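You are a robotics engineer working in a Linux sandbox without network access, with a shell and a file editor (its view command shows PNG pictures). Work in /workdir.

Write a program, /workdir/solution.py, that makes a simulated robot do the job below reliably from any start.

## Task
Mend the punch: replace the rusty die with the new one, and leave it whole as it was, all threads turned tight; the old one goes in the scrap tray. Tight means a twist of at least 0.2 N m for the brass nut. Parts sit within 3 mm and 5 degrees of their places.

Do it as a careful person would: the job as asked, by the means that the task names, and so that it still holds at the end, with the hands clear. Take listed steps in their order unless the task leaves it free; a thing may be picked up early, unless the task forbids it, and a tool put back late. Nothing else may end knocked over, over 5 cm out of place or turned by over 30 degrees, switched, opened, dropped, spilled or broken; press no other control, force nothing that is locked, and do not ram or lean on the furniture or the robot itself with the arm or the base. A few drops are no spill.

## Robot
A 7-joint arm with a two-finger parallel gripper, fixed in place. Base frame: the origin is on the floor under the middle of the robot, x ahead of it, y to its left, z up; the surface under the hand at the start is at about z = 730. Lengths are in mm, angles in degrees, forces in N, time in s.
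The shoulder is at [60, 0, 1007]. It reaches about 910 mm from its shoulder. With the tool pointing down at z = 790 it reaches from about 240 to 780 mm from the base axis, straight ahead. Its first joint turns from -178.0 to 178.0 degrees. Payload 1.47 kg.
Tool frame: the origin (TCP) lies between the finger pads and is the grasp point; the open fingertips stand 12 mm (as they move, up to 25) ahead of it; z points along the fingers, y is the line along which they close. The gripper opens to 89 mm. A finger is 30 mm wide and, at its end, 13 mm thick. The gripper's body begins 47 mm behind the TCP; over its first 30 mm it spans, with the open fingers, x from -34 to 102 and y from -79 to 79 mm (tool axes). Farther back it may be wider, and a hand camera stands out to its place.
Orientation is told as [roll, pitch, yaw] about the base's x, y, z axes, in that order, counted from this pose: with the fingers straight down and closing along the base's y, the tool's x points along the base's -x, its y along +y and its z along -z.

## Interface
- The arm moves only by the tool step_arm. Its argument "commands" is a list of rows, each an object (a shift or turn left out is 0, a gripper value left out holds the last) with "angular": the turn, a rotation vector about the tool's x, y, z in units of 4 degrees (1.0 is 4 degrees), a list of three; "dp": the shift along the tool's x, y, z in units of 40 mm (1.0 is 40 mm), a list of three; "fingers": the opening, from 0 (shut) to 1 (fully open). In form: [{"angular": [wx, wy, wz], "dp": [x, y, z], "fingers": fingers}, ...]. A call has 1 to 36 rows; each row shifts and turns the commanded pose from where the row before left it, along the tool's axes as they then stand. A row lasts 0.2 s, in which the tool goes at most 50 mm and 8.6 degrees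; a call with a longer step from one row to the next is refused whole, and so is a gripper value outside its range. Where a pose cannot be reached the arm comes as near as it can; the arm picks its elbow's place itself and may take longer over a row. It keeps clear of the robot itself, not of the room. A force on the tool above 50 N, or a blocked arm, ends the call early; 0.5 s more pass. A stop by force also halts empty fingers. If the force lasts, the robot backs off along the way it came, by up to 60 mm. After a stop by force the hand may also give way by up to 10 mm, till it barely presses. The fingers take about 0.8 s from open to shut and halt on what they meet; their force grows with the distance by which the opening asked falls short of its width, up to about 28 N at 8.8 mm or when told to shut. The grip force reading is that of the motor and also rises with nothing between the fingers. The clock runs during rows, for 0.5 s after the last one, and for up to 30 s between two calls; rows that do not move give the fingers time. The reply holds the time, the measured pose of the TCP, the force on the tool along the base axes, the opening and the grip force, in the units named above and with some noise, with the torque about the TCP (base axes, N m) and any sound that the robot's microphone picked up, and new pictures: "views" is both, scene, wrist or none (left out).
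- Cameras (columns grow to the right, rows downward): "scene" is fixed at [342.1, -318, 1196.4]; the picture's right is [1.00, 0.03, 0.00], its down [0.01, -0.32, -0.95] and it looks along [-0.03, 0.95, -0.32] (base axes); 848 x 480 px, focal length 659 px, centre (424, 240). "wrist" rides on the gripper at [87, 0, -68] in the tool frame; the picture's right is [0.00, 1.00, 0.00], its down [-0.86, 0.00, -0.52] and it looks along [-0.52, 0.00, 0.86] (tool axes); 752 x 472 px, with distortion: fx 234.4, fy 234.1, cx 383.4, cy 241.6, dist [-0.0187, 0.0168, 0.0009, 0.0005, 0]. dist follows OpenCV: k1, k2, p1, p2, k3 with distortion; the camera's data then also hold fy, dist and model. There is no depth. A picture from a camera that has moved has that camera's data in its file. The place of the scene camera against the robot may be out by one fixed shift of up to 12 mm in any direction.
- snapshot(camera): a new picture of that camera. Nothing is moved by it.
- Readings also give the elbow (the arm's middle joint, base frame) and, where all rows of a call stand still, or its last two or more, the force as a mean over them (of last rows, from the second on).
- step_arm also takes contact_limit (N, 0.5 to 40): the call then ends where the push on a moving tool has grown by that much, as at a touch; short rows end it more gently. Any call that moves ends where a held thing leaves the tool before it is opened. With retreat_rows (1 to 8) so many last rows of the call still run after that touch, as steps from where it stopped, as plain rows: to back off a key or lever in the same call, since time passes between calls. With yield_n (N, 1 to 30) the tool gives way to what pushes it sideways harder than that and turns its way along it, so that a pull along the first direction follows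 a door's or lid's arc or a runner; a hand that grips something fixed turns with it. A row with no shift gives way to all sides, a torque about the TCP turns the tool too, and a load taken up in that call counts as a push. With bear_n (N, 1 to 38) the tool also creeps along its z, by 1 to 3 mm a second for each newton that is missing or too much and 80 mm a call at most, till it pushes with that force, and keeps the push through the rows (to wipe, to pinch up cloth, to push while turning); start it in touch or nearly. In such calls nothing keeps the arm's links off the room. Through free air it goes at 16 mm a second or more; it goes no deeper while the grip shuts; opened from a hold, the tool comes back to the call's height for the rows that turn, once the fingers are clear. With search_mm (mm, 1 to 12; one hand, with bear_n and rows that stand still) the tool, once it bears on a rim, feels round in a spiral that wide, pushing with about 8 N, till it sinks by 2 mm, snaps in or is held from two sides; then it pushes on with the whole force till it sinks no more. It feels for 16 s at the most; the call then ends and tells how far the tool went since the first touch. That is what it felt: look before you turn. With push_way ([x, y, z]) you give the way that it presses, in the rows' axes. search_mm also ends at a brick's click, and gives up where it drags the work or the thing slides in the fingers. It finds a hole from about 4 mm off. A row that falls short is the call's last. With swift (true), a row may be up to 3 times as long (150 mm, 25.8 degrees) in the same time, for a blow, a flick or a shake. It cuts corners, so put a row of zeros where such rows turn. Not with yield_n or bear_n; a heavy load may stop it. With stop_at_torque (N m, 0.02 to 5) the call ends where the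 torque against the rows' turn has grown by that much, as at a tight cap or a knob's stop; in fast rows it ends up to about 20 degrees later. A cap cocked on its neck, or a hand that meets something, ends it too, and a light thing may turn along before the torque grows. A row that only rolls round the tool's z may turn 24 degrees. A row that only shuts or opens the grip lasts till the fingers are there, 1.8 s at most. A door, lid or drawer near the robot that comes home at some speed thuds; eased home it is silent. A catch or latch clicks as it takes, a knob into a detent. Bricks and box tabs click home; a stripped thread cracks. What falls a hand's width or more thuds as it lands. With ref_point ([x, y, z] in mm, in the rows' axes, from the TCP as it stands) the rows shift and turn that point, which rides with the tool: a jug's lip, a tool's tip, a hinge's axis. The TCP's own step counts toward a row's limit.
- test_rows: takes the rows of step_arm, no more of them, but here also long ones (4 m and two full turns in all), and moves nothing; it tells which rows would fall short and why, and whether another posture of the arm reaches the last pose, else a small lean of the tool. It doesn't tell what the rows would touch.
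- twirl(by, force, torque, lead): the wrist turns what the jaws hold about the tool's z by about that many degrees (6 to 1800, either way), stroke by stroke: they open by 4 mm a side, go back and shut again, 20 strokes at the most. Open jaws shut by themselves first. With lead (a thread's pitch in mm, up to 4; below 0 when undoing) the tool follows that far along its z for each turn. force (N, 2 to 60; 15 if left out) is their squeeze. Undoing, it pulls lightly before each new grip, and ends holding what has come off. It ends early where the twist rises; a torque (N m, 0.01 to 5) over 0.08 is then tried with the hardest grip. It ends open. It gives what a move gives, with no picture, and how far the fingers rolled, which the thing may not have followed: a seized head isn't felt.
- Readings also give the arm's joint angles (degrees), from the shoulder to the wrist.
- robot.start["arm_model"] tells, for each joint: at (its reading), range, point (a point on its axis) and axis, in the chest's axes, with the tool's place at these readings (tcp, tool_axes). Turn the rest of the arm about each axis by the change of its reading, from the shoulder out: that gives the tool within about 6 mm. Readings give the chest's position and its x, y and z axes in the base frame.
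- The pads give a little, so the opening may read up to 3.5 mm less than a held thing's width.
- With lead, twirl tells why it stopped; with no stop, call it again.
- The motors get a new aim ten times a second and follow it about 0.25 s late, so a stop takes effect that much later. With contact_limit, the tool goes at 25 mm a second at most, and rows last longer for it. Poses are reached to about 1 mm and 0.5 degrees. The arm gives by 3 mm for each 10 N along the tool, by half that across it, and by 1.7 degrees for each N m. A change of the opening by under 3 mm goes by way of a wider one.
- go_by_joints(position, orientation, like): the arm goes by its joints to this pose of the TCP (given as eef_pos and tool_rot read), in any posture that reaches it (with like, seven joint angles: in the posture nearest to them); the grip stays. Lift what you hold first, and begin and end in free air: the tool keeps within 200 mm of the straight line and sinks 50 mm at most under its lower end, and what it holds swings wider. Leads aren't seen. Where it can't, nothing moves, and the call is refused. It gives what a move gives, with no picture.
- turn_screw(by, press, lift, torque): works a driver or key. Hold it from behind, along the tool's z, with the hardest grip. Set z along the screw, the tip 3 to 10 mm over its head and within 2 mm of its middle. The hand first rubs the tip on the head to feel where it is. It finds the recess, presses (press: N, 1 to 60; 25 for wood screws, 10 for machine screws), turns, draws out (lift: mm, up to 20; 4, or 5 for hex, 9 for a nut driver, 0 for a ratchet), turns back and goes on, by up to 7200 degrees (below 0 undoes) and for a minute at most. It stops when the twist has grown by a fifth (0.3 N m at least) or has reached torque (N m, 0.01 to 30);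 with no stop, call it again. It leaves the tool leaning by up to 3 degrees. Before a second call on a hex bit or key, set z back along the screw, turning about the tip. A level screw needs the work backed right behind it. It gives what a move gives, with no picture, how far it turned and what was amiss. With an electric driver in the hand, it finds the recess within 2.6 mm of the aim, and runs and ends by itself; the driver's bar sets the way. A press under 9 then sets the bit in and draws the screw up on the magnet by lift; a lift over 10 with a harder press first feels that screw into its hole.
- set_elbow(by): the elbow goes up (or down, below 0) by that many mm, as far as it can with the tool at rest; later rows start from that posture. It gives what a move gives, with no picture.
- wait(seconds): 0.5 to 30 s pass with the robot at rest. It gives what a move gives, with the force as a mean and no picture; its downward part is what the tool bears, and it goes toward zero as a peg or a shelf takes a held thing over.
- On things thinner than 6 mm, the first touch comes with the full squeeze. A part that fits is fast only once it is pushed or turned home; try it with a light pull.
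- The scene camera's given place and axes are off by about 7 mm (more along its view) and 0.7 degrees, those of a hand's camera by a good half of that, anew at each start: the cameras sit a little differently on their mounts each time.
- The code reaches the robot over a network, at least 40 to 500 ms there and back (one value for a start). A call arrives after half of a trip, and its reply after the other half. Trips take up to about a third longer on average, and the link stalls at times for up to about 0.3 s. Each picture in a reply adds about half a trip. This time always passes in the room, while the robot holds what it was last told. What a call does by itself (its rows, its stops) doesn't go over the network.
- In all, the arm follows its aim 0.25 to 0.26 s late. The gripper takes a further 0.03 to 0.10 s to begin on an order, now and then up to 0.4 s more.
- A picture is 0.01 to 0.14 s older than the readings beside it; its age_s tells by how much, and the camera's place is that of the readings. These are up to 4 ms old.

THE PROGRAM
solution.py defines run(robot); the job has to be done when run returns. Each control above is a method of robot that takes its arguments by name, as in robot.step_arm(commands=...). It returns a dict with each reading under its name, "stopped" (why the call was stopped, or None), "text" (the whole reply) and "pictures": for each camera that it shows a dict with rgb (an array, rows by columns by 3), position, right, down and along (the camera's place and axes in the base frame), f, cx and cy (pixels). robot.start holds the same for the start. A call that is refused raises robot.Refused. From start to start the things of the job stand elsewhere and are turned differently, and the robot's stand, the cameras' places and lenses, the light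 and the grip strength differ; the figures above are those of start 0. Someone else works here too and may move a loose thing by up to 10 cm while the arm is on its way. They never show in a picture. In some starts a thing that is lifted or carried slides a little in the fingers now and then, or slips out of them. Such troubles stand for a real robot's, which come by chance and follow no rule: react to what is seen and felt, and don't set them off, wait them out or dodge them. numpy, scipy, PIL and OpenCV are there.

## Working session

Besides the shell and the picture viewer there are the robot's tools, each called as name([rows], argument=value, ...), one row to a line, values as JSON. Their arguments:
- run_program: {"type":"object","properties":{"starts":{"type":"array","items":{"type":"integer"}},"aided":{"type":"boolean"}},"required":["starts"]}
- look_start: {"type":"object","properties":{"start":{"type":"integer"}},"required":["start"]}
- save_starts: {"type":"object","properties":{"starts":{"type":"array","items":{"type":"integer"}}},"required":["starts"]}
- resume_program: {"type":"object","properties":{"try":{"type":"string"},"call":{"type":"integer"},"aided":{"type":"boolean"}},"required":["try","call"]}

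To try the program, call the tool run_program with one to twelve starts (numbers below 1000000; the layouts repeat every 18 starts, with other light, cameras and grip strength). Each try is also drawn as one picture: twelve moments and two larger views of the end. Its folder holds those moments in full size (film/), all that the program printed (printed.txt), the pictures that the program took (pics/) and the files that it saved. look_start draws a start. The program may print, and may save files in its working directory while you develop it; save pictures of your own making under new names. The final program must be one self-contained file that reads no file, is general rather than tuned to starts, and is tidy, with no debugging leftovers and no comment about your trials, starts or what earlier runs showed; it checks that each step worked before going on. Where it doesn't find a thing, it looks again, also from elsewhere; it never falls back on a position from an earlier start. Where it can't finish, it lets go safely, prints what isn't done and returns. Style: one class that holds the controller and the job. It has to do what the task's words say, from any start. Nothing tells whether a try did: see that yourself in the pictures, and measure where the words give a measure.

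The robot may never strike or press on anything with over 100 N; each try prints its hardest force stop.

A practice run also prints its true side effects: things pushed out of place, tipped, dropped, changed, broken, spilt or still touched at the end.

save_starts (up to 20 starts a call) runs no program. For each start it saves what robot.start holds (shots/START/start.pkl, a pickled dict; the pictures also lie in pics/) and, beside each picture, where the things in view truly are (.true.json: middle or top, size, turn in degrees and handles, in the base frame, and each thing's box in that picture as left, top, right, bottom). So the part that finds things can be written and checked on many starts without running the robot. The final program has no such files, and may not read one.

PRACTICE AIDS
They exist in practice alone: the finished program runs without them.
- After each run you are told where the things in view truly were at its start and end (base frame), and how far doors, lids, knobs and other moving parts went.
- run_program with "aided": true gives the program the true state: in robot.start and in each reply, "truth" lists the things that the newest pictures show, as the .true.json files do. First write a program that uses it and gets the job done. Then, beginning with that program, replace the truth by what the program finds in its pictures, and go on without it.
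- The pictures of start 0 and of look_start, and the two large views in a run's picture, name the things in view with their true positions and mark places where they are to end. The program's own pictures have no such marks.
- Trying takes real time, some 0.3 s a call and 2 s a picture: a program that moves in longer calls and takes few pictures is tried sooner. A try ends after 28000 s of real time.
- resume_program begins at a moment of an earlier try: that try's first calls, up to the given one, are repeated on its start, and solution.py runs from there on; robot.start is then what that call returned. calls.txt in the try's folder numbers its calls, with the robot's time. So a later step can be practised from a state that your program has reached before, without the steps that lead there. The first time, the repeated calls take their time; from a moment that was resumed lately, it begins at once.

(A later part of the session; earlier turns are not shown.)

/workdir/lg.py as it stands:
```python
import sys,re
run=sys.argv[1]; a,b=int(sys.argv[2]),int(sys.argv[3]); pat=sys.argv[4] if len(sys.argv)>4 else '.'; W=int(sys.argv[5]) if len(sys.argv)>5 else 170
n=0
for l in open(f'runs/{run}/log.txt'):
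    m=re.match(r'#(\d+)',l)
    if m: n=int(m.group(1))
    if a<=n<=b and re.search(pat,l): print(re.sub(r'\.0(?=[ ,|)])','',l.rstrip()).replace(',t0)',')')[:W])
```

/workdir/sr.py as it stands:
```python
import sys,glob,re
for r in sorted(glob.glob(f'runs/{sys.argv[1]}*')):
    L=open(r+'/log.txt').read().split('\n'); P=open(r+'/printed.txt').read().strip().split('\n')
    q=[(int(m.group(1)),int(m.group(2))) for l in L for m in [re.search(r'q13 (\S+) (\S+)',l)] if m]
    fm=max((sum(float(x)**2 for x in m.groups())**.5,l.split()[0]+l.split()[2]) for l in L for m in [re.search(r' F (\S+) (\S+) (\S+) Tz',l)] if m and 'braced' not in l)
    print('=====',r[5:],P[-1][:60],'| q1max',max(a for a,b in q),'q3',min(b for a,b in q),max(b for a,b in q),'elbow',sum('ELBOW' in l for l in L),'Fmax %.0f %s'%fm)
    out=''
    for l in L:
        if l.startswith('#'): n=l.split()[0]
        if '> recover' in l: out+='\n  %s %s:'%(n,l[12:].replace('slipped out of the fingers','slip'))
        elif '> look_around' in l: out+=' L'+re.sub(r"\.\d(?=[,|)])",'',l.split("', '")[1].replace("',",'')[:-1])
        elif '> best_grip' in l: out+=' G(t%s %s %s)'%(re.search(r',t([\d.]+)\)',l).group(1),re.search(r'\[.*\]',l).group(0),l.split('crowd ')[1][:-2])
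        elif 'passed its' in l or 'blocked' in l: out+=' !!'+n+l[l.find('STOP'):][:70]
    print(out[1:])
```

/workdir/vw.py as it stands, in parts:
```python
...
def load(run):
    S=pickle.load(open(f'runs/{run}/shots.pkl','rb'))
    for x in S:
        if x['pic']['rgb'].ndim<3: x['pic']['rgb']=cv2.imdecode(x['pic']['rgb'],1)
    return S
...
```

run_program(starts=[0,1,2,4,5,6,7,8,9,10,12,13], aided=true)

```text
start 0: the program ran to its end; ended at 763 s after 344 calls; force stops 0; side effects: none; picture: runs/039_start0/film.png
truly, at the start (base frame, mm): die middle [464.0, 469.0, 739.0], turned -152.0 degrees; stripper pad middle [304.0, 431.0, 777.0], turned -45.0 degrees; punch head middle [304.0, 431.0, 795.0], turned -45.0 degrees; brass nut middle [269.0, 467.0, 803.0], turned -45.0 degrees; brass nut middle [339.0, 396.0, 803.0], turned -45.0 degrees; rusty die middle [304.0, 431.0, 761.0], turned -45.0 degrees; scrap tray top [205.0, 686.0, 734.0], turned -45.0 degrees
truly, at the end (base frame, mm): die middle [327.0, 390.0, 767.0], turned -150.0 degrees; stripper pad middle [152.0, 553.0, 737.0], turned -44.0 degrees; punch head middle [375.0, 232.0, 752.0], turned -45.0 degrees; brass nut middle [127.0, 467.0, 737.0], turned -167.0 degrees; brass nut middle [424.0, 311.0, 737.0], turned -170.0 degrees; rusty die middle [205.0, 686.0, 743.0], turned 45.0 degrees; scrap tray top [205.0, 686.0, 734.0], turned -45.0 degrees; leaflet middle [579.0, 583.0, 863.0], turned -47.0 degrees; scrap tray middle [205.0, 686.0, 745.0], turned -45.0 degrees
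Trying again: the nut slipped out of the fingers.
Trying again: the rusty die slipped out of the fingers.
Trying again: the new die slipped out of the fingers.
Stopped: the new die is not to be seen. Not done: fitting the new die, fitting the pad, fitting the head, fitting the first nut, fitting the second nut, tightening the nuts, the last check.

start 1: the program ran to its end; ended at 512 s after 235 calls; force stops 0; side effects: punch nut on the floor; picture: runs/039_start1/film.png
truly, at the start (base frame, mm): die middle [387.0, 403.0, 739.0], turned 139.0 degrees; stripper pad middle [198.0, 537.0, 777.0], turned -45.0 degrees; punch head middle [198.0, 537.0, 795.0], turned -45.0 degrees; brass nut middle [163.0, 573.0, 803.0], turned -45.0 degrees; brass nut middle [233.0, 502.0, 803.0], turned -45.0 degrees; rusty die middle [198.0, 537.0, 761.0], turned -45.0 degrees; scrap tray top [302.0, 623.0, 734.0], turned -130.0 degrees; scrap tray middle [302.0, 623.0, 745.0], turned -130.0 degrees
truly, at the end (base frame, mm): die middle [387.0, 403.0, 739.0], turned 139.0 degrees; stripper pad middle [198.0, 538.0, 777.0], turned -45.0 degrees; punch head middle [198.0, 538.0, 795.0], turned -45.0 degrees; brass nut middle [37.0, 601.0, 737.0], turned -170.0 degrees; rusty die middle [198.0, 537.0, 761.0], turned -45.0 degrees; scrap tray top [302.0, 623.0, 734.0], turned -130.0 degrees; scrap tray middle [302.0, 623.0, 745.0], turned -130.0 degrees; leaflet middle [482.0, 773.0, 863.0], turned -40.0 degrees
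Trying again: the nut slipped out of the fingers.
Stopped: the nut is not to be seen. Not done: taking off the second nut, taking off the head, taking off the pad, scrapping the rusty die, fitting the new die, fitting the pad, fitting the head, fitting the first nut, fitting the second nut, tightening the nuts, the last check.

start 2: the program ran to its end; ended at 417 s after 223 calls; force stops 0; side effects: none; picture: runs/039_start2/film.png
truly, at the start (base frame, mm): die middle [340.0, 408.0, 739.0], turned -115.0 degrees; stripper pad middle [163.0, 502.0, 777.0], turned -45.0 degrees; punch head middle [163.0, 502.0, 795.0], turned -45.0 degrees; brass nut middle [127.0, 537.0, 803.0], turned -45.0 degrees; brass nut middle [198.0, 467.0, 803.0], turned -45.0 degrees; rusty die middle [163.0, 502.0, 761.0], turned -45.0 degrees; scrap tray top [63.0, 757.0, 734.0], turned -45.0 degrees
truly, at the end (base frame, mm): stripper pad middle [163.0, 502.0, 777.0], turned -45.0 degrees; punch head middle [163.0, 502.0, 796.0], turned -45.0 degrees; brass nut middle [4.0, 606.0, 737.0], turned -77.0 degrees; rusty die middle [163.0, 502.0, 761.0], turned -45.0 degrees; scrap tray top [63.0, 757.0, 734.0], turned -45.0 degrees; scrap tray middle [63.0, 757.0, 745.0], turned -45.0 degrees; leaflet middle [416.0, 669.0, 863.0], turned -56.0 degrees
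Trying again: the nut slipped out of the fingers.
Trying again: the nut slipped out of the fingers.
Trying again: the nut slipped out of the fingers.
Stopped: the nut cannot be located. Not done: taking off the first nut, taking off the second nut, taking off the head, taking off the pad, scrapping the rusty die, fitting the new die, fitting the pad, fitting the head, fitting the first nut, fitting the second nut, tightening the nuts, the last check.

start 4: the program ran to its end; ended at 1386 s after 680 calls; force stops 0; side effects: none; picture: runs/039_start4/film.png
truly, at the start (base frame, mm): die middle [282.0, 573.0, 739.0], turned 150.0 degrees; stripper pad middle [127.0, 537.0, 777.0], turned -45.0 degrees; punch head middle [127.0, 537.0, 795.0], turned -45.0 degrees; brass nut middle [92.0, 573.0, 803.0], turned -45.0 degrees; brass nut middle [163.0, 502.0, 803.0], turned -45.0 degrees; rusty die middle [127.0, 537.0, 761.0], turned -45.0 degrees; scrap tray top [28.0, 792.0, 734.0], turned -45.0 degrees
truly, at the end (base frame, mm): die middle [127.0, 537.0, 761.0], turned -45.0 degrees; stripper pad middle [127.0, 537.0, 777.0], turned -45.0 degrees; punch head middle [127.0, 537.0, 795.0], turned -45.0 degrees; brass nut middle [92.0, 573.0, 803.0], turned 57.0 degrees; brass nut middle [163.0, 502.0, 803.0], turned 84.0 degrees; rusty die middle [26.0, 796.0, 743.0], turned 45.0 degrees; scrap tray top [28.0, 792.0, 734.0], turned -45.0 degrees; scrap tray middle [28.0, 792.0, 745.0], turned -45.0 degrees; leaflet middle [296.0, 896.0, 863.0], turned -44.0 degrees
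Trying again: the head slipped out of the fingers.
Trying again: the rusty die slipped out of the fingers.
Trying again: the nut slipped out of the fingers.
Trying again: the nut slipped out of the fingers.
The punch has its new die, and the rusty one is in the scrap tray.

start 5: the program ran to its end; ended at 1057 s after 387 calls; force stops 0; side effects: none; picture: runs/039_start5/film.png
truly, at the start (base frame, mm): die middle [519.0, 403.0, 739.0], turned 50.0 degrees; stripper pad middle [304.0, 431.0, 777.0], turned -45.0 degrees; punch head middle [304.0, 431.0, 795.0], turned -45.0 degrees; brass nut middle [269.0, 467.0, 803.0], turned -45.0 degrees; brass nut middle [339.0, 396.0, 803.0], turned -45.0 degrees; rusty die middle [304.0, 431.0, 761.0], turned -45.0 degrees; scrap tray top [205.0, 686.0, 734.0], turned -45.0 degrees
truly, at the end (base frame, mm): die middle [519.0, 403.0, 739.0], turned 50.0 degrees; stripper pad middle [304.0, 431.0, 777.0], turned -45.0 degrees; punch head middle [304.0, 431.0, 795.0], turned -45.0 degrees; brass nut middle [190.0, 403.0, 737.0], turned -170.0 degrees; brass nut middle [446.0, 247.0, 737.0], turned -36.0 degrees; rusty die middle [304.0, 431.0, 761.0], turned -45.0 degrees; scrap tray top [205.0, 686.0, 734.0], turned -45.0 degrees; scrap tray middle [205.0, 686.0, 745.0], turned -45.0 degrees; leaflet middle [596.0, 634.0, 863.0], turned -41.0 degrees
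Trying again: the nut slipped out of the fingers.
Trying again: the nut slipped out of the fingers.
Trying again: the nut slipped out of the fingers.
Trying again: the head slipped out of the fingers.
Stopped: the head is not to be seen. Not done: taking off the head, taking off the pad, scrapping the rusty die, fitting the new die, fitting the pad, fitting the head, fitting the first nut, fitting the second nut, tightening the nuts, the last check.

start 6: the program ran to its end; ended at 1700 s after 790 calls; force stops 0; side effects: none; picture: runs/039_start6/film.png
truly, at the start (base frame, mm): die middle [461.0, 437.0, 739.0], turned -70.0 degrees; stripper pad middle [198.0, 537.0, 777.0], turned -45.0 degrees; punch head middle [198.0, 537.0, 795.0], turned -45.0 degrees; brass nut middle [163.0, 573.0, 803.0], turned -45.0 degrees; brass nut middle [233.0, 502.0, 803.0], turned -45.0 degrees; rusty die middle [198.0, 537.0, 761.0], turned -45.0 degrees; scrap tray top [99.0, 792.0, 734.0], turned -45.0 degrees
truly, at the end (base frame, mm): die middle [198.0, 537.0, 761.0], turned -45.0 degrees; stripper pad middle [198.0, 538.0, 777.0], turned -45.0 degrees; punch head middle [197.0, 537.0, 795.0], turned -45.0 degrees; brass nut middle [163.0, 573.0, 803.0], turned -107.0 degrees; brass nut middle [233.0, 502.0, 803.0], turned 108.0 degrees; rusty die middle [95.0, 797.0, 743.0], turned 46.0 degrees; scrap tray top [99.0, 792.0, 734.0], turned -45.0 degrees; leaflet middle [432.0, 707.0, 863.0], turned -47.0 degrees; scrap tray middle [99.0, 792.0, 745.0], turned -45.0 degrees
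Trying again: the nut slipped out of the fingers.
Trying again: the nut slipped out of the fingers.
Trying again: the rusty die slipped out of the fingers.
Trying again: the pad needs a better grip.
Trying again: the pad slipped out of the fingers.
Trying again: the nut slipped out of the fingers.
The punch has its new die, and the rusty one is in the scrap tray.

start 7: the program ran to its end; ended at 1302 s after 667 calls; force stops 0; side effects: none; picture: runs/039_start7/film.png
truly, at the start (base frame, mm): die middle [378.0, 385.0, 739.0], turned -40.0 degrees; stripper pad middle [163.0, 502.0, 777.0], turned -45.0 degrees; punch head middle [163.0, 502.0, 795.0], turned -45.0 degrees; brass nut middle [127.0, 537.0, 803.0], turned -45.0 degrees; brass nut middle [198.0, 467.0, 803.0], turned -45.0 degrees; rusty die middle [163.0, 502.0, 761.0], turned -45.0 degrees; scrap tray top [64.0, 757.0, 734.0], turned -45.0 degrees
truly, at the end (base frame, mm): die middle [163.0, 502.0, 761.0], turned -45.0 degrees; stripper pad middle [163.0, 502.0, 777.0], turned -45.0 degrees; punch head middle [162.0, 501.0, 795.0], turned -45.0 degrees; brass nut middle [127.0, 537.0, 803.0], turned 14.0 degrees; brass nut middle [198.0, 467.0, 803.0], turned -115.0 degrees; rusty die middle [64.0, 758.0, 743.0], turned 45.0 degrees; scrap tray top [64.0, 757.0, 734.0], turned -45.0 degrees; scrap tray middle [64.0, 757.0, 745.0], turned -45.0 degrees; leaflet middle [377.0, 744.0, 863.0], turned -41.0 degrees
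Trying again: the nut slipped out of the fingers.
Trying again: the head slipped out of the fingers.
Trying again: the pad slipped out of the fingers.
Trying again: the nut slipped out of the fingers.
The punch has its new die, and the rusty one is in the scrap tray.

start 8: the program ran to its end; ended at 1330 s after 688 calls; force stops 0; side effects: none; picture: runs/039_start8/film.png
truly, at the start (base frame, mm): die middle [201.0, 321.0, 739.0], turned -84.0 degrees; stripper pad middle [233.0, 431.0, 777.0], turned -45.0 degrees; punch head middle [233.0, 431.0, 795.0], turned -45.0 degrees; brass nut middle [198.0, 467.0, 803.0], turned -45.0 degrees; brass nut middle [269.0, 396.0, 803.0], turned -45.0 degrees; rusty die middle [233.0, 431.0, 761.0], turned -45.0 degrees; scrap tray top [134.0, 686.0, 734.0], turned -45.0 degrees; scrap tray middle [134.0, 686.0, 745.0], turned -45.0 degrees
truly, at the end (base frame, mm): die middle [234.0, 431.0, 761.0], turned -45.0 degrees; stripper pad middle [233.0, 432.0, 777.0], turned -45.0 degrees; punch head middle [233.0, 431.0, 795.0], turned -45.0 degrees; brass nut middle [198.0, 467.0, 803.0], turned 72.0 degrees; brass nut middle [269.0, 396.0, 803.0], turned 153.0 degrees; rusty die middle [136.0, 688.0, 743.0], turned 45.0 degrees; scrap tray top [134.0, 686.0, 734.0], turned -45.0 degrees; scrap tray middle [134.0, 686.0, 745.0], turned -45.0 degrees; leaflet middle [469.0, 694.0, 863.0], turned -44.0 degrees
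Trying again: the nut slipped out of the fingers.
Trying again: the nut slipped out of the fingers.
Trying again: the nut slipped out of the fingers.
Trying again: the head slipped out of the fingers.
The punch has its new die, and the rusty one is in the scrap tray.

start 9: the program ran to its end; ended at 758 s after 313 calls; force stops 0; side effects: none; picture: runs/039_start9/film.png
truly, at the start (base frame, mm): die middle [528.0, 102.0, 739.0], turned -151.0 degrees; stripper pad middle [420.0, 290.0, 777.0], turned -90.0 degrees; punch head middle [420.0, 290.0, 795.0], turned -90.0 degrees; brass nut middle [420.0, 340.0, 803.0], turned -90.0 degrees; brass nut middle [420.0, 240.0, 803.0], turned -90.0 degrees; rusty die middle [420.0, 290.0, 761.0], turned -90.0 degrees; scrap tray top [558.0, 238.0, 734.0], turned -174.0 degrees; scrap tray middle [558.0, 238.0, 745.0], turned -174.0 degrees; leaflet middle [775.0, 332.0, 863.0], turned -86.0 degrees
truly, at the end (base frame, mm): die middle [528.0, 102.0, 739.0], turned -151.0 degrees; stripper pad middle [420.0, 290.0, 777.0], turned -90.0 degrees; punch head middle [420.0, 290.0, 795.0], turned -90.0 degrees; brass nut middle [420.0, 459.0, 737.0], turned 134.0 degrees; brass nut middle [320.0, 221.0, 737.0], turned 106.0 degrees; rusty die middle [420.0, 290.0, 761.0], turned -90.0 degrees; scrap tray top [558.0, 238.0, 734.0], turned -174.0 degrees; scrap tray middle [558.0, 238.0, 745.0], turned -174.0 degrees; leaflet middle [775.0, 332.0, 863.0], turned -86.0 degrees
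Trying again: the head slipped out of the fingers.
Stopped: the head is not to be seen. Not done: taking off the head, taking off the pad, scrapping the rusty die, fitting the new die, fitting the pad, fitting the head, fitting the first nut, fitting the second nut, tightening the nuts, the last check.

start 10: the program ran to its end; ended at 1140 s after 652 calls; force stops 0; side effects: none; picture: runs/039_start10/film.png
truly, at the start (base frame, mm): die middle [524.0, 95.0, 739.0], turned 126.0 degrees; stripper pad middle [420.0, 240.0, 777.0], turned -90.0 degrees; punch head middle [420.0, 240.0, 795.0], turned -90.0 degrees; brass nut middle [420.0, 290.0, 803.0], turned -90.0 degrees; brass nut middle [420.0, 190.0, 803.0], turned -90.0 degrees; rusty die middle [420.0, 240.0, 761.0], turned -90.0 degrees; scrap tray top [530.0, 490.0, 734.0], turned -90.0 degrees; leaflet middle [739.0, 271.0, 863.0], turned -86.0 degrees
truly, at the end (base frame, mm): die middle [420.0, 240.0, 761.0], turned -90.0 degrees; stripper pad middle [420.0, 240.0, 777.0], turned -90.0 degrees; punch head middle [420.0, 240.0, 795.0], turned -90.0 degrees; brass nut middle [420.0, 290.0, 803.0], turned -176.0 degrees; brass nut middle [420.0, 190.0, 803.0], turned -36.0 degrees; rusty die middle [530.0, 490.0, 743.0], turned -180.0 degrees; scrap tray top [530.0, 490.0, 734.0], turned -90.0 degrees; scrap tray middle [530.0, 490.0, 745.0], turned -90.0 degrees; leaflet middle [739.0, 271.0, 863.0], turned -86.0 degrees
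Trying again: the nut slipped out of the fingers.
Trying again: the head slipped out of the fingers.
Trying again: the pad slipped out of the fingers.
The punch has its new die, and the rusty one is in the scrap tray.

start 12: the program ran to its end; ended at 1289 s after 672 calls; force stops 0; side effects: none; picture: runs/039_start12/film.png
truly, at the start (base frame, mm): die middle [286.0, 609.0, 739.0], turned 112.0 degrees; stripper pad middle [198.0, 467.0, 777.0], turned -45.0 degrees; punch head middle [198.0, 467.0, 795.0], turned -45.0 degrees; brass nut middle [163.0, 502.0, 803.0], turned -45.0 degrees; brass nut middle [233.0, 431.0, 803.0], turned -45.0 degrees; rusty die middle [198.0, 467.0, 761.0], turned -45.0 degrees; scrap tray top [99.0, 721.0, 734.0], turned -45.0 degrees
truly, at the end (base frame, mm): die middle [197.0, 466.0, 761.0], turned -45.0 degrees; stripper pad middle [198.0, 467.0, 777.0], turned -45.0 degrees; punch head middle [198.0, 467.0, 795.0], turned -45.0 degrees; brass nut middle [163.0, 502.0, 803.0], turned 75.0 degrees; brass nut middle [233.0, 431.0, 803.0], turned -118.0 degrees; rusty die middle [99.0, 721.0, 743.0], turned 45.0 degrees; scrap tray top [99.0, 721.0, 734.0], turned -45.0 degrees; scrap tray middle [99.0, 721.0, 745.0], turned -45.0 degrees; leaflet middle [420.0, 738.0, 863.0], turned -36.0 degrees
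Trying again: the nut slipped out of the fingers.
Trying again: the nut slipped out of the fingers.
Trying again: the head slipped out of the fingers.
Trying again: the rusty die slipped out of the fingers.
Trying again: the pad slipped out of the fingers.
The punch has its new die, and the rusty one is in the scrap tray.

start 13: the program ran to its end; ended at 1757 s after 744 calls; force stops 0; side effects: none; picture: runs/039_start13/film.png
truly, at the start (base frame, mm): die middle [350.0, 172.0, 739.0], turned 73.0 degrees; stripper pad middle [269.0, 396.0, 777.0], turned -45.0 degrees; punch head middle [269.0, 396.0, 795.0], turned -45.0 degrees; brass nut middle [233.0, 431.0, 803.0], turned -45.0 degrees; brass nut middle [304.0, 361.0, 803.0], turned -45.0 degrees; rusty die middle [269.0, 396.0, 761.0], turned -45.0 degrees; scrap tray top [170.0, 651.0, 734.0], turned -45.0 degrees; scrap tray middle [170.0, 651.0, 745.0], turned -45.0 degrees
truly, at the end (base frame, mm): die middle [268.0, 396.0, 761.0], turned -45.0 degrees; stripper pad middle [269.0, 396.0, 777.0], turned -45.0 degrees; punch head middle [100.0, 599.0, 752.0], turned -45.0 degrees; brass nut middle [134.0, 388.0, 737.0], turned 175.0 degrees; brass nut middle [395.0, 275.0, 737.0], turned 172.0 degrees; rusty die middle [165.0, 644.0, 743.0], turned 45.0 degrees; scrap tray top [164.0, 644.0, 734.0], turned -45.0 degrees; scrap tray middle [164.0, 644.0, 745.0], turned -45.0 degrees; leaflet middle [448.0, 719.0, 863.0], turned -52.0 degrees; handwheel middle [-103.0, 953.0, 763.0], turned -135.0 degrees
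Trying again: the nut slipped out of the fingers.
Trying again: the pad slipped out of the fingers.
Trying again: the pad slipped out of the fingers.
Trying again: the rusty die slipped out of the fingers.
Trying again: the rusty die slipped out of the fingers.
Trying again: the fingers met something above the rusty die.
Trying again: the new die slipped out of the fingers.
Trying again: the new die needs a better grip.
Trying again: the fingers missed the head.
Trying again: the fingers missed the head.
Trying again: the fingers missed the head.
Trying again: the fingers missed the head.
Trying again: the fingers missed the head.
Trying again: the fingers missed the head.
Trying again: the fingers missed the head.
Trying again: the fingers missed the head.
Trying again: the fingers missed the head.
Trying again: the fingers missed the head.
Stopped: the head could not be put in its place. Not done: fitting the head, fitting the first nut, fitting the second nut, tightening the nuts, the last check.
```

```bash
cd /workdir && python sr.py 039
```

```text
===== 039_start0 Stopped: the new die is not to be seen. Not done: fitting th | q1max 96 q3 -49 57 elbow 4 Fmax 6 #203take_off.unscrew
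  #124 the nut slip: L(-90,-100,-0|159,t0) 0.94
  #261 the rusty die slip: L(-200,-8,12|139,t0) 0.86
  #303 the new die slip: L(130,208,33|-0,t144) 0.39 L(-98,226,10|82,t20) 0.43 L(165,208,33|-1,t143) 0.55 L(-89,219,33|99,t144) 0.39
===== 039_start1 Stopped: the nut is not to be seen. Not done: taking off the | q1max 110 q3 -45 52 elbow 4 Fmax 5 #92take_off.unscrew
  #195 the nut slip: L(2,-44,31|-82,t128) 0.22 LNone 0.0 LNone 0.0 LNone 0.0
===== 039_start10 The punch has its new die, and the rusty one is in the scrap | q1max 106 q3 -66 59 elbow 9 Fmax 5 #104take_off.unscrew
  #190 the nut slip: L(114,-2,0|-1,t3) 0.85
  #232 the head slip: L(158,-66,-0|0,t0) 0.89
  #328 the pad slip: L(-155,-54,3|-6,t4) 0.85 G(t1.5 [0.0, 4.1] 0.0) L(-277,-55,-0|-30,t0) 0.88
===== 039_start12 The punch has its new die, and the rusty one is in the scrap | q1max 121 q3 -40 74 elbow 7 Fmax 6 #222take_off.unscrew
  #119 the nut slip: L(-98,3,-0|-19,t13) 0.73 G(t42.6 [0.0, 29.5] 0.1)
  #142 the nut slip: L(-137,-71,-0|-176,t2) 0.94
  #260 the head slip: L(199,-2,-1|-1,t0) 0.91
  #317 the rusty die slip: L(-254,7,-0|79,t0) 0.94
  #382 the pad slip: L(-211,-82,-0|0,t0) 0.91
===== 039_start13 Stopped: the head could not be put in its place. Not done: f | q1max 120 q3 -36 92 elbow 18 Fmax 15 #405lay_down.swing.travel
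  #233 the nut slip: L(168,1,-0|74,t0) 0.91
  #286 the pad slip: L(0,-0,39|-0,t0) 0.94
  #315 the pad slip: L(128,-1,17|4,t3) 0.91
  #353 the rusty die slip: L(-0,1,22|0,t3) 0.85
  #382 the rusty die slip: L(-162,4,-1|42,t0) 0.96 G(t0.4 [0.0, 0.4] 0.0) L(-360,-49,-1|-6,t1) 0.93
  #428 the fingers met something above the rusty die: L(-360,-49,-1|-6,t0) 0.93
  #473 the new die slip: L(147,-71,-1|83,t0) 0.91
  #494 the new die needs a better grip: L(180,102,-1|120,t0) 0.96
  #566 the fingers missed the head: L(-263,32,-1|-0,t0) 0.93 G(t0.4 [0.0, 0.4] 10.2)
  #589 the fingers missed the head: L(-263,30,-1|-0,t0) 0.94 G(t0.4 [0.0, 0.4] 10.2)
  #608 the fingers missed the head: L(-263,29,-1|-0,t0) 0.92 G(t0.4 [0.0, 0.4] 10.2)
  #626 the fingers missed the head: L(-263,29,-1|-0,t0) 0.94 G(t0.4 [0.0, 0.4] 10.2)
  #645 the fingers missed the head: L(-263,27,-1|0,t0) 0.93 G(t0.4 [0.0, 0.4] 10.2)
  #666 the fingers missed the head: L(-263,27,-1|0,t0) 0.9 G(t0.4 [0.0, 0.4] 10.2)
  #685 the fingers missed the head: L(-263,26,-1|-0,t0) 0.93 G(t0.4 [0.0, 0.4] 10.2)
  #703 the fingers missed the head: L(-263,26,-1|-0,t0) 0.91 G(t0.4 [0.0, 0.4] 10.2)
  #723 the fingers missed the head: L(-262,25,-1|-0,t0) 0.94 G(t0.4 [0.0, 0.4] 10.2)
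  #742 the fingers missed the head:
===== 039_start2 Stopped: the nut cannot be located. Not done: taking off the | q1max 138 q3 -59 49 elbow 5 Fmax 4 #24take_off.feel_top
  #122 the nut slip: L(-133,-10,13|139,t90) 0.7 G(t25.0 [0.0, 65.5] 0.0)
  #144 the nut slip: L(-133,-5,13|134,t89) 0.87 G(t25.0 [0.0, 64.9] 0.0)
  #167 the nut slip: L(-135,27,12|32,t90) 0.89 G(t16.5 [5.8, 68.0] 0.0) L(-186,-38,-0|135,t2) 0.87
===== 039_start4 The punch has its new die, and the rusty one is in the scrap | q1max 108 q3 -27 81 elbow 6 Fmax 6 #151take_off.unscrew
  #207 the head slip: L(183,0,-0|-1,t0) 0.92
  #259 the rusty die slip: L(0,0,21|0,t3) 0.76
  #365 the nut slip: L(-160,-78,-0|79,t2) 0.93
  #489 the nut slip: L(89,-101,-0|135,t2) 0.93
===== 039_start5 Stopped: the head is not to be seen. Not done: taking off th | q1max 99 q3 -20 66 elbow 8 Fmax 7 #109take_off.unscrew
  #196 the nut slip: L(197,-13,14|-177,t178) 0.77 L(197,-14,14|-113,t179) 0.75 G(t25.0 [30.0, 64.9] 0.0) L(208,-31,13|-112,t89) 0.67 G(t16.5 [5.1, 68.0] 0.0)
  #256 the nut slip: L(211,-42,13|-12,t89) 0.75 G(t25.0 [0.0, 64.6] 0.0)
  #284 the nut slip: L(228,-30,-0|-99,t2) 0.89
  #327 the head slip: L(-74,235,29|176,t103) 0.16 L(0,0,42|-0,t0) 0.89 L(-55,223,40|-174,t111) 0.18 L(-0,-0,42|-0,t0) 0.92 L(-72,219,42|167,t107) 0.21 L(-75,241,31|-178,t114) 0.23
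===== 039_start6 The punch has its new die, and the rusty one is in the scrap | q1max 152 q3 -86 71 elbow 15 Fmax 6 #726tighten_nuts.tighten
  #120 the nut slip: L(-123,-47,0|48,t1) 0.92
  #218 the nut slip: L(48,-88,0|127,t0) 0.92
  #290 the rusty die slip: L(9,5,26|-3,t7) 0.92 G(t17.3 [0.0, 10.0] 0.0) L(332,-61,-0|-29,t0) 0.97
  #374 the pad needs a better grip: L(359,-11,-0|-89,t0) 0.89
  #406 the pad slip: L(155,-44,16|-70,t14) 0.9 G(t25.4 [0.0, -11.0] 0.0) L(361,-36,-0|-89,t0) 0.88
  #580 the nut slip: L(30,-64,14|125,t178) 0.78 G(t8.1 [81.5, 68.0] 0.0) L(169,-72,-0|-19,t1) 0.95
===== 039_start7 The punch has its new die, and the rusty one is in the scrap | q1max 122 q3 -50 84 elbow 9 Fmax 5 #620tighten_nuts.tighten
  #123 the nut slip: L(-123,-41,-0|-137,t1) 0.95
  #232 the head slip: L(154,-31,-0|0,t1) 0.92
  #322 the pad slip: L(-64,-82,-0|-2,t0) 0.91 G(t8.1 [0.0, -8.1] 2.1) L(-113,-100,-1|0,t0) 0.93
  #409 the nut slip: L(-157,-71,-0|-125,t1) 0.95
===== 039_start8 The punch has its new die, and the rusty one is in the scrap | q1max 90 q3 -30 83 elbow 11 Fmax 6 #605screw_on
  #191 the nut slip: L(147,-8,14|9,t178) 0.74 G(t25.0 [30.0, 63.4] 0.0)
  #218 the nut slip: L(168,-8,14|-103,t179) 0.77 G(t25.0 [30.0, 64.2] 0.0)
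  #241 the nut slip: L(166,-6,13|146,t179) 0.76 G(t25.0 [30.0, 64.4] 0.0) L(188,0,-0|127,t0) 0.92
  #315 the head slip: L(-140,-21,-0|8,t1) 0.9
===== 039_start9 Stopped: the head is not to be seen. Not done: taking off th | q1max 80 q3 -46 64 elbow 10 Fmax 7 #107take_off.unscrew
  #248 the head slip: L(-35,-163,28|-4,t109) 0.06 L(0,1,42|-0,t0) 0.88 L(-41,-163,27|-7,t101) 0.07 L(-0,-0,42|-0,t0) 0.92 LNone 0.0 LNone 0.0
```

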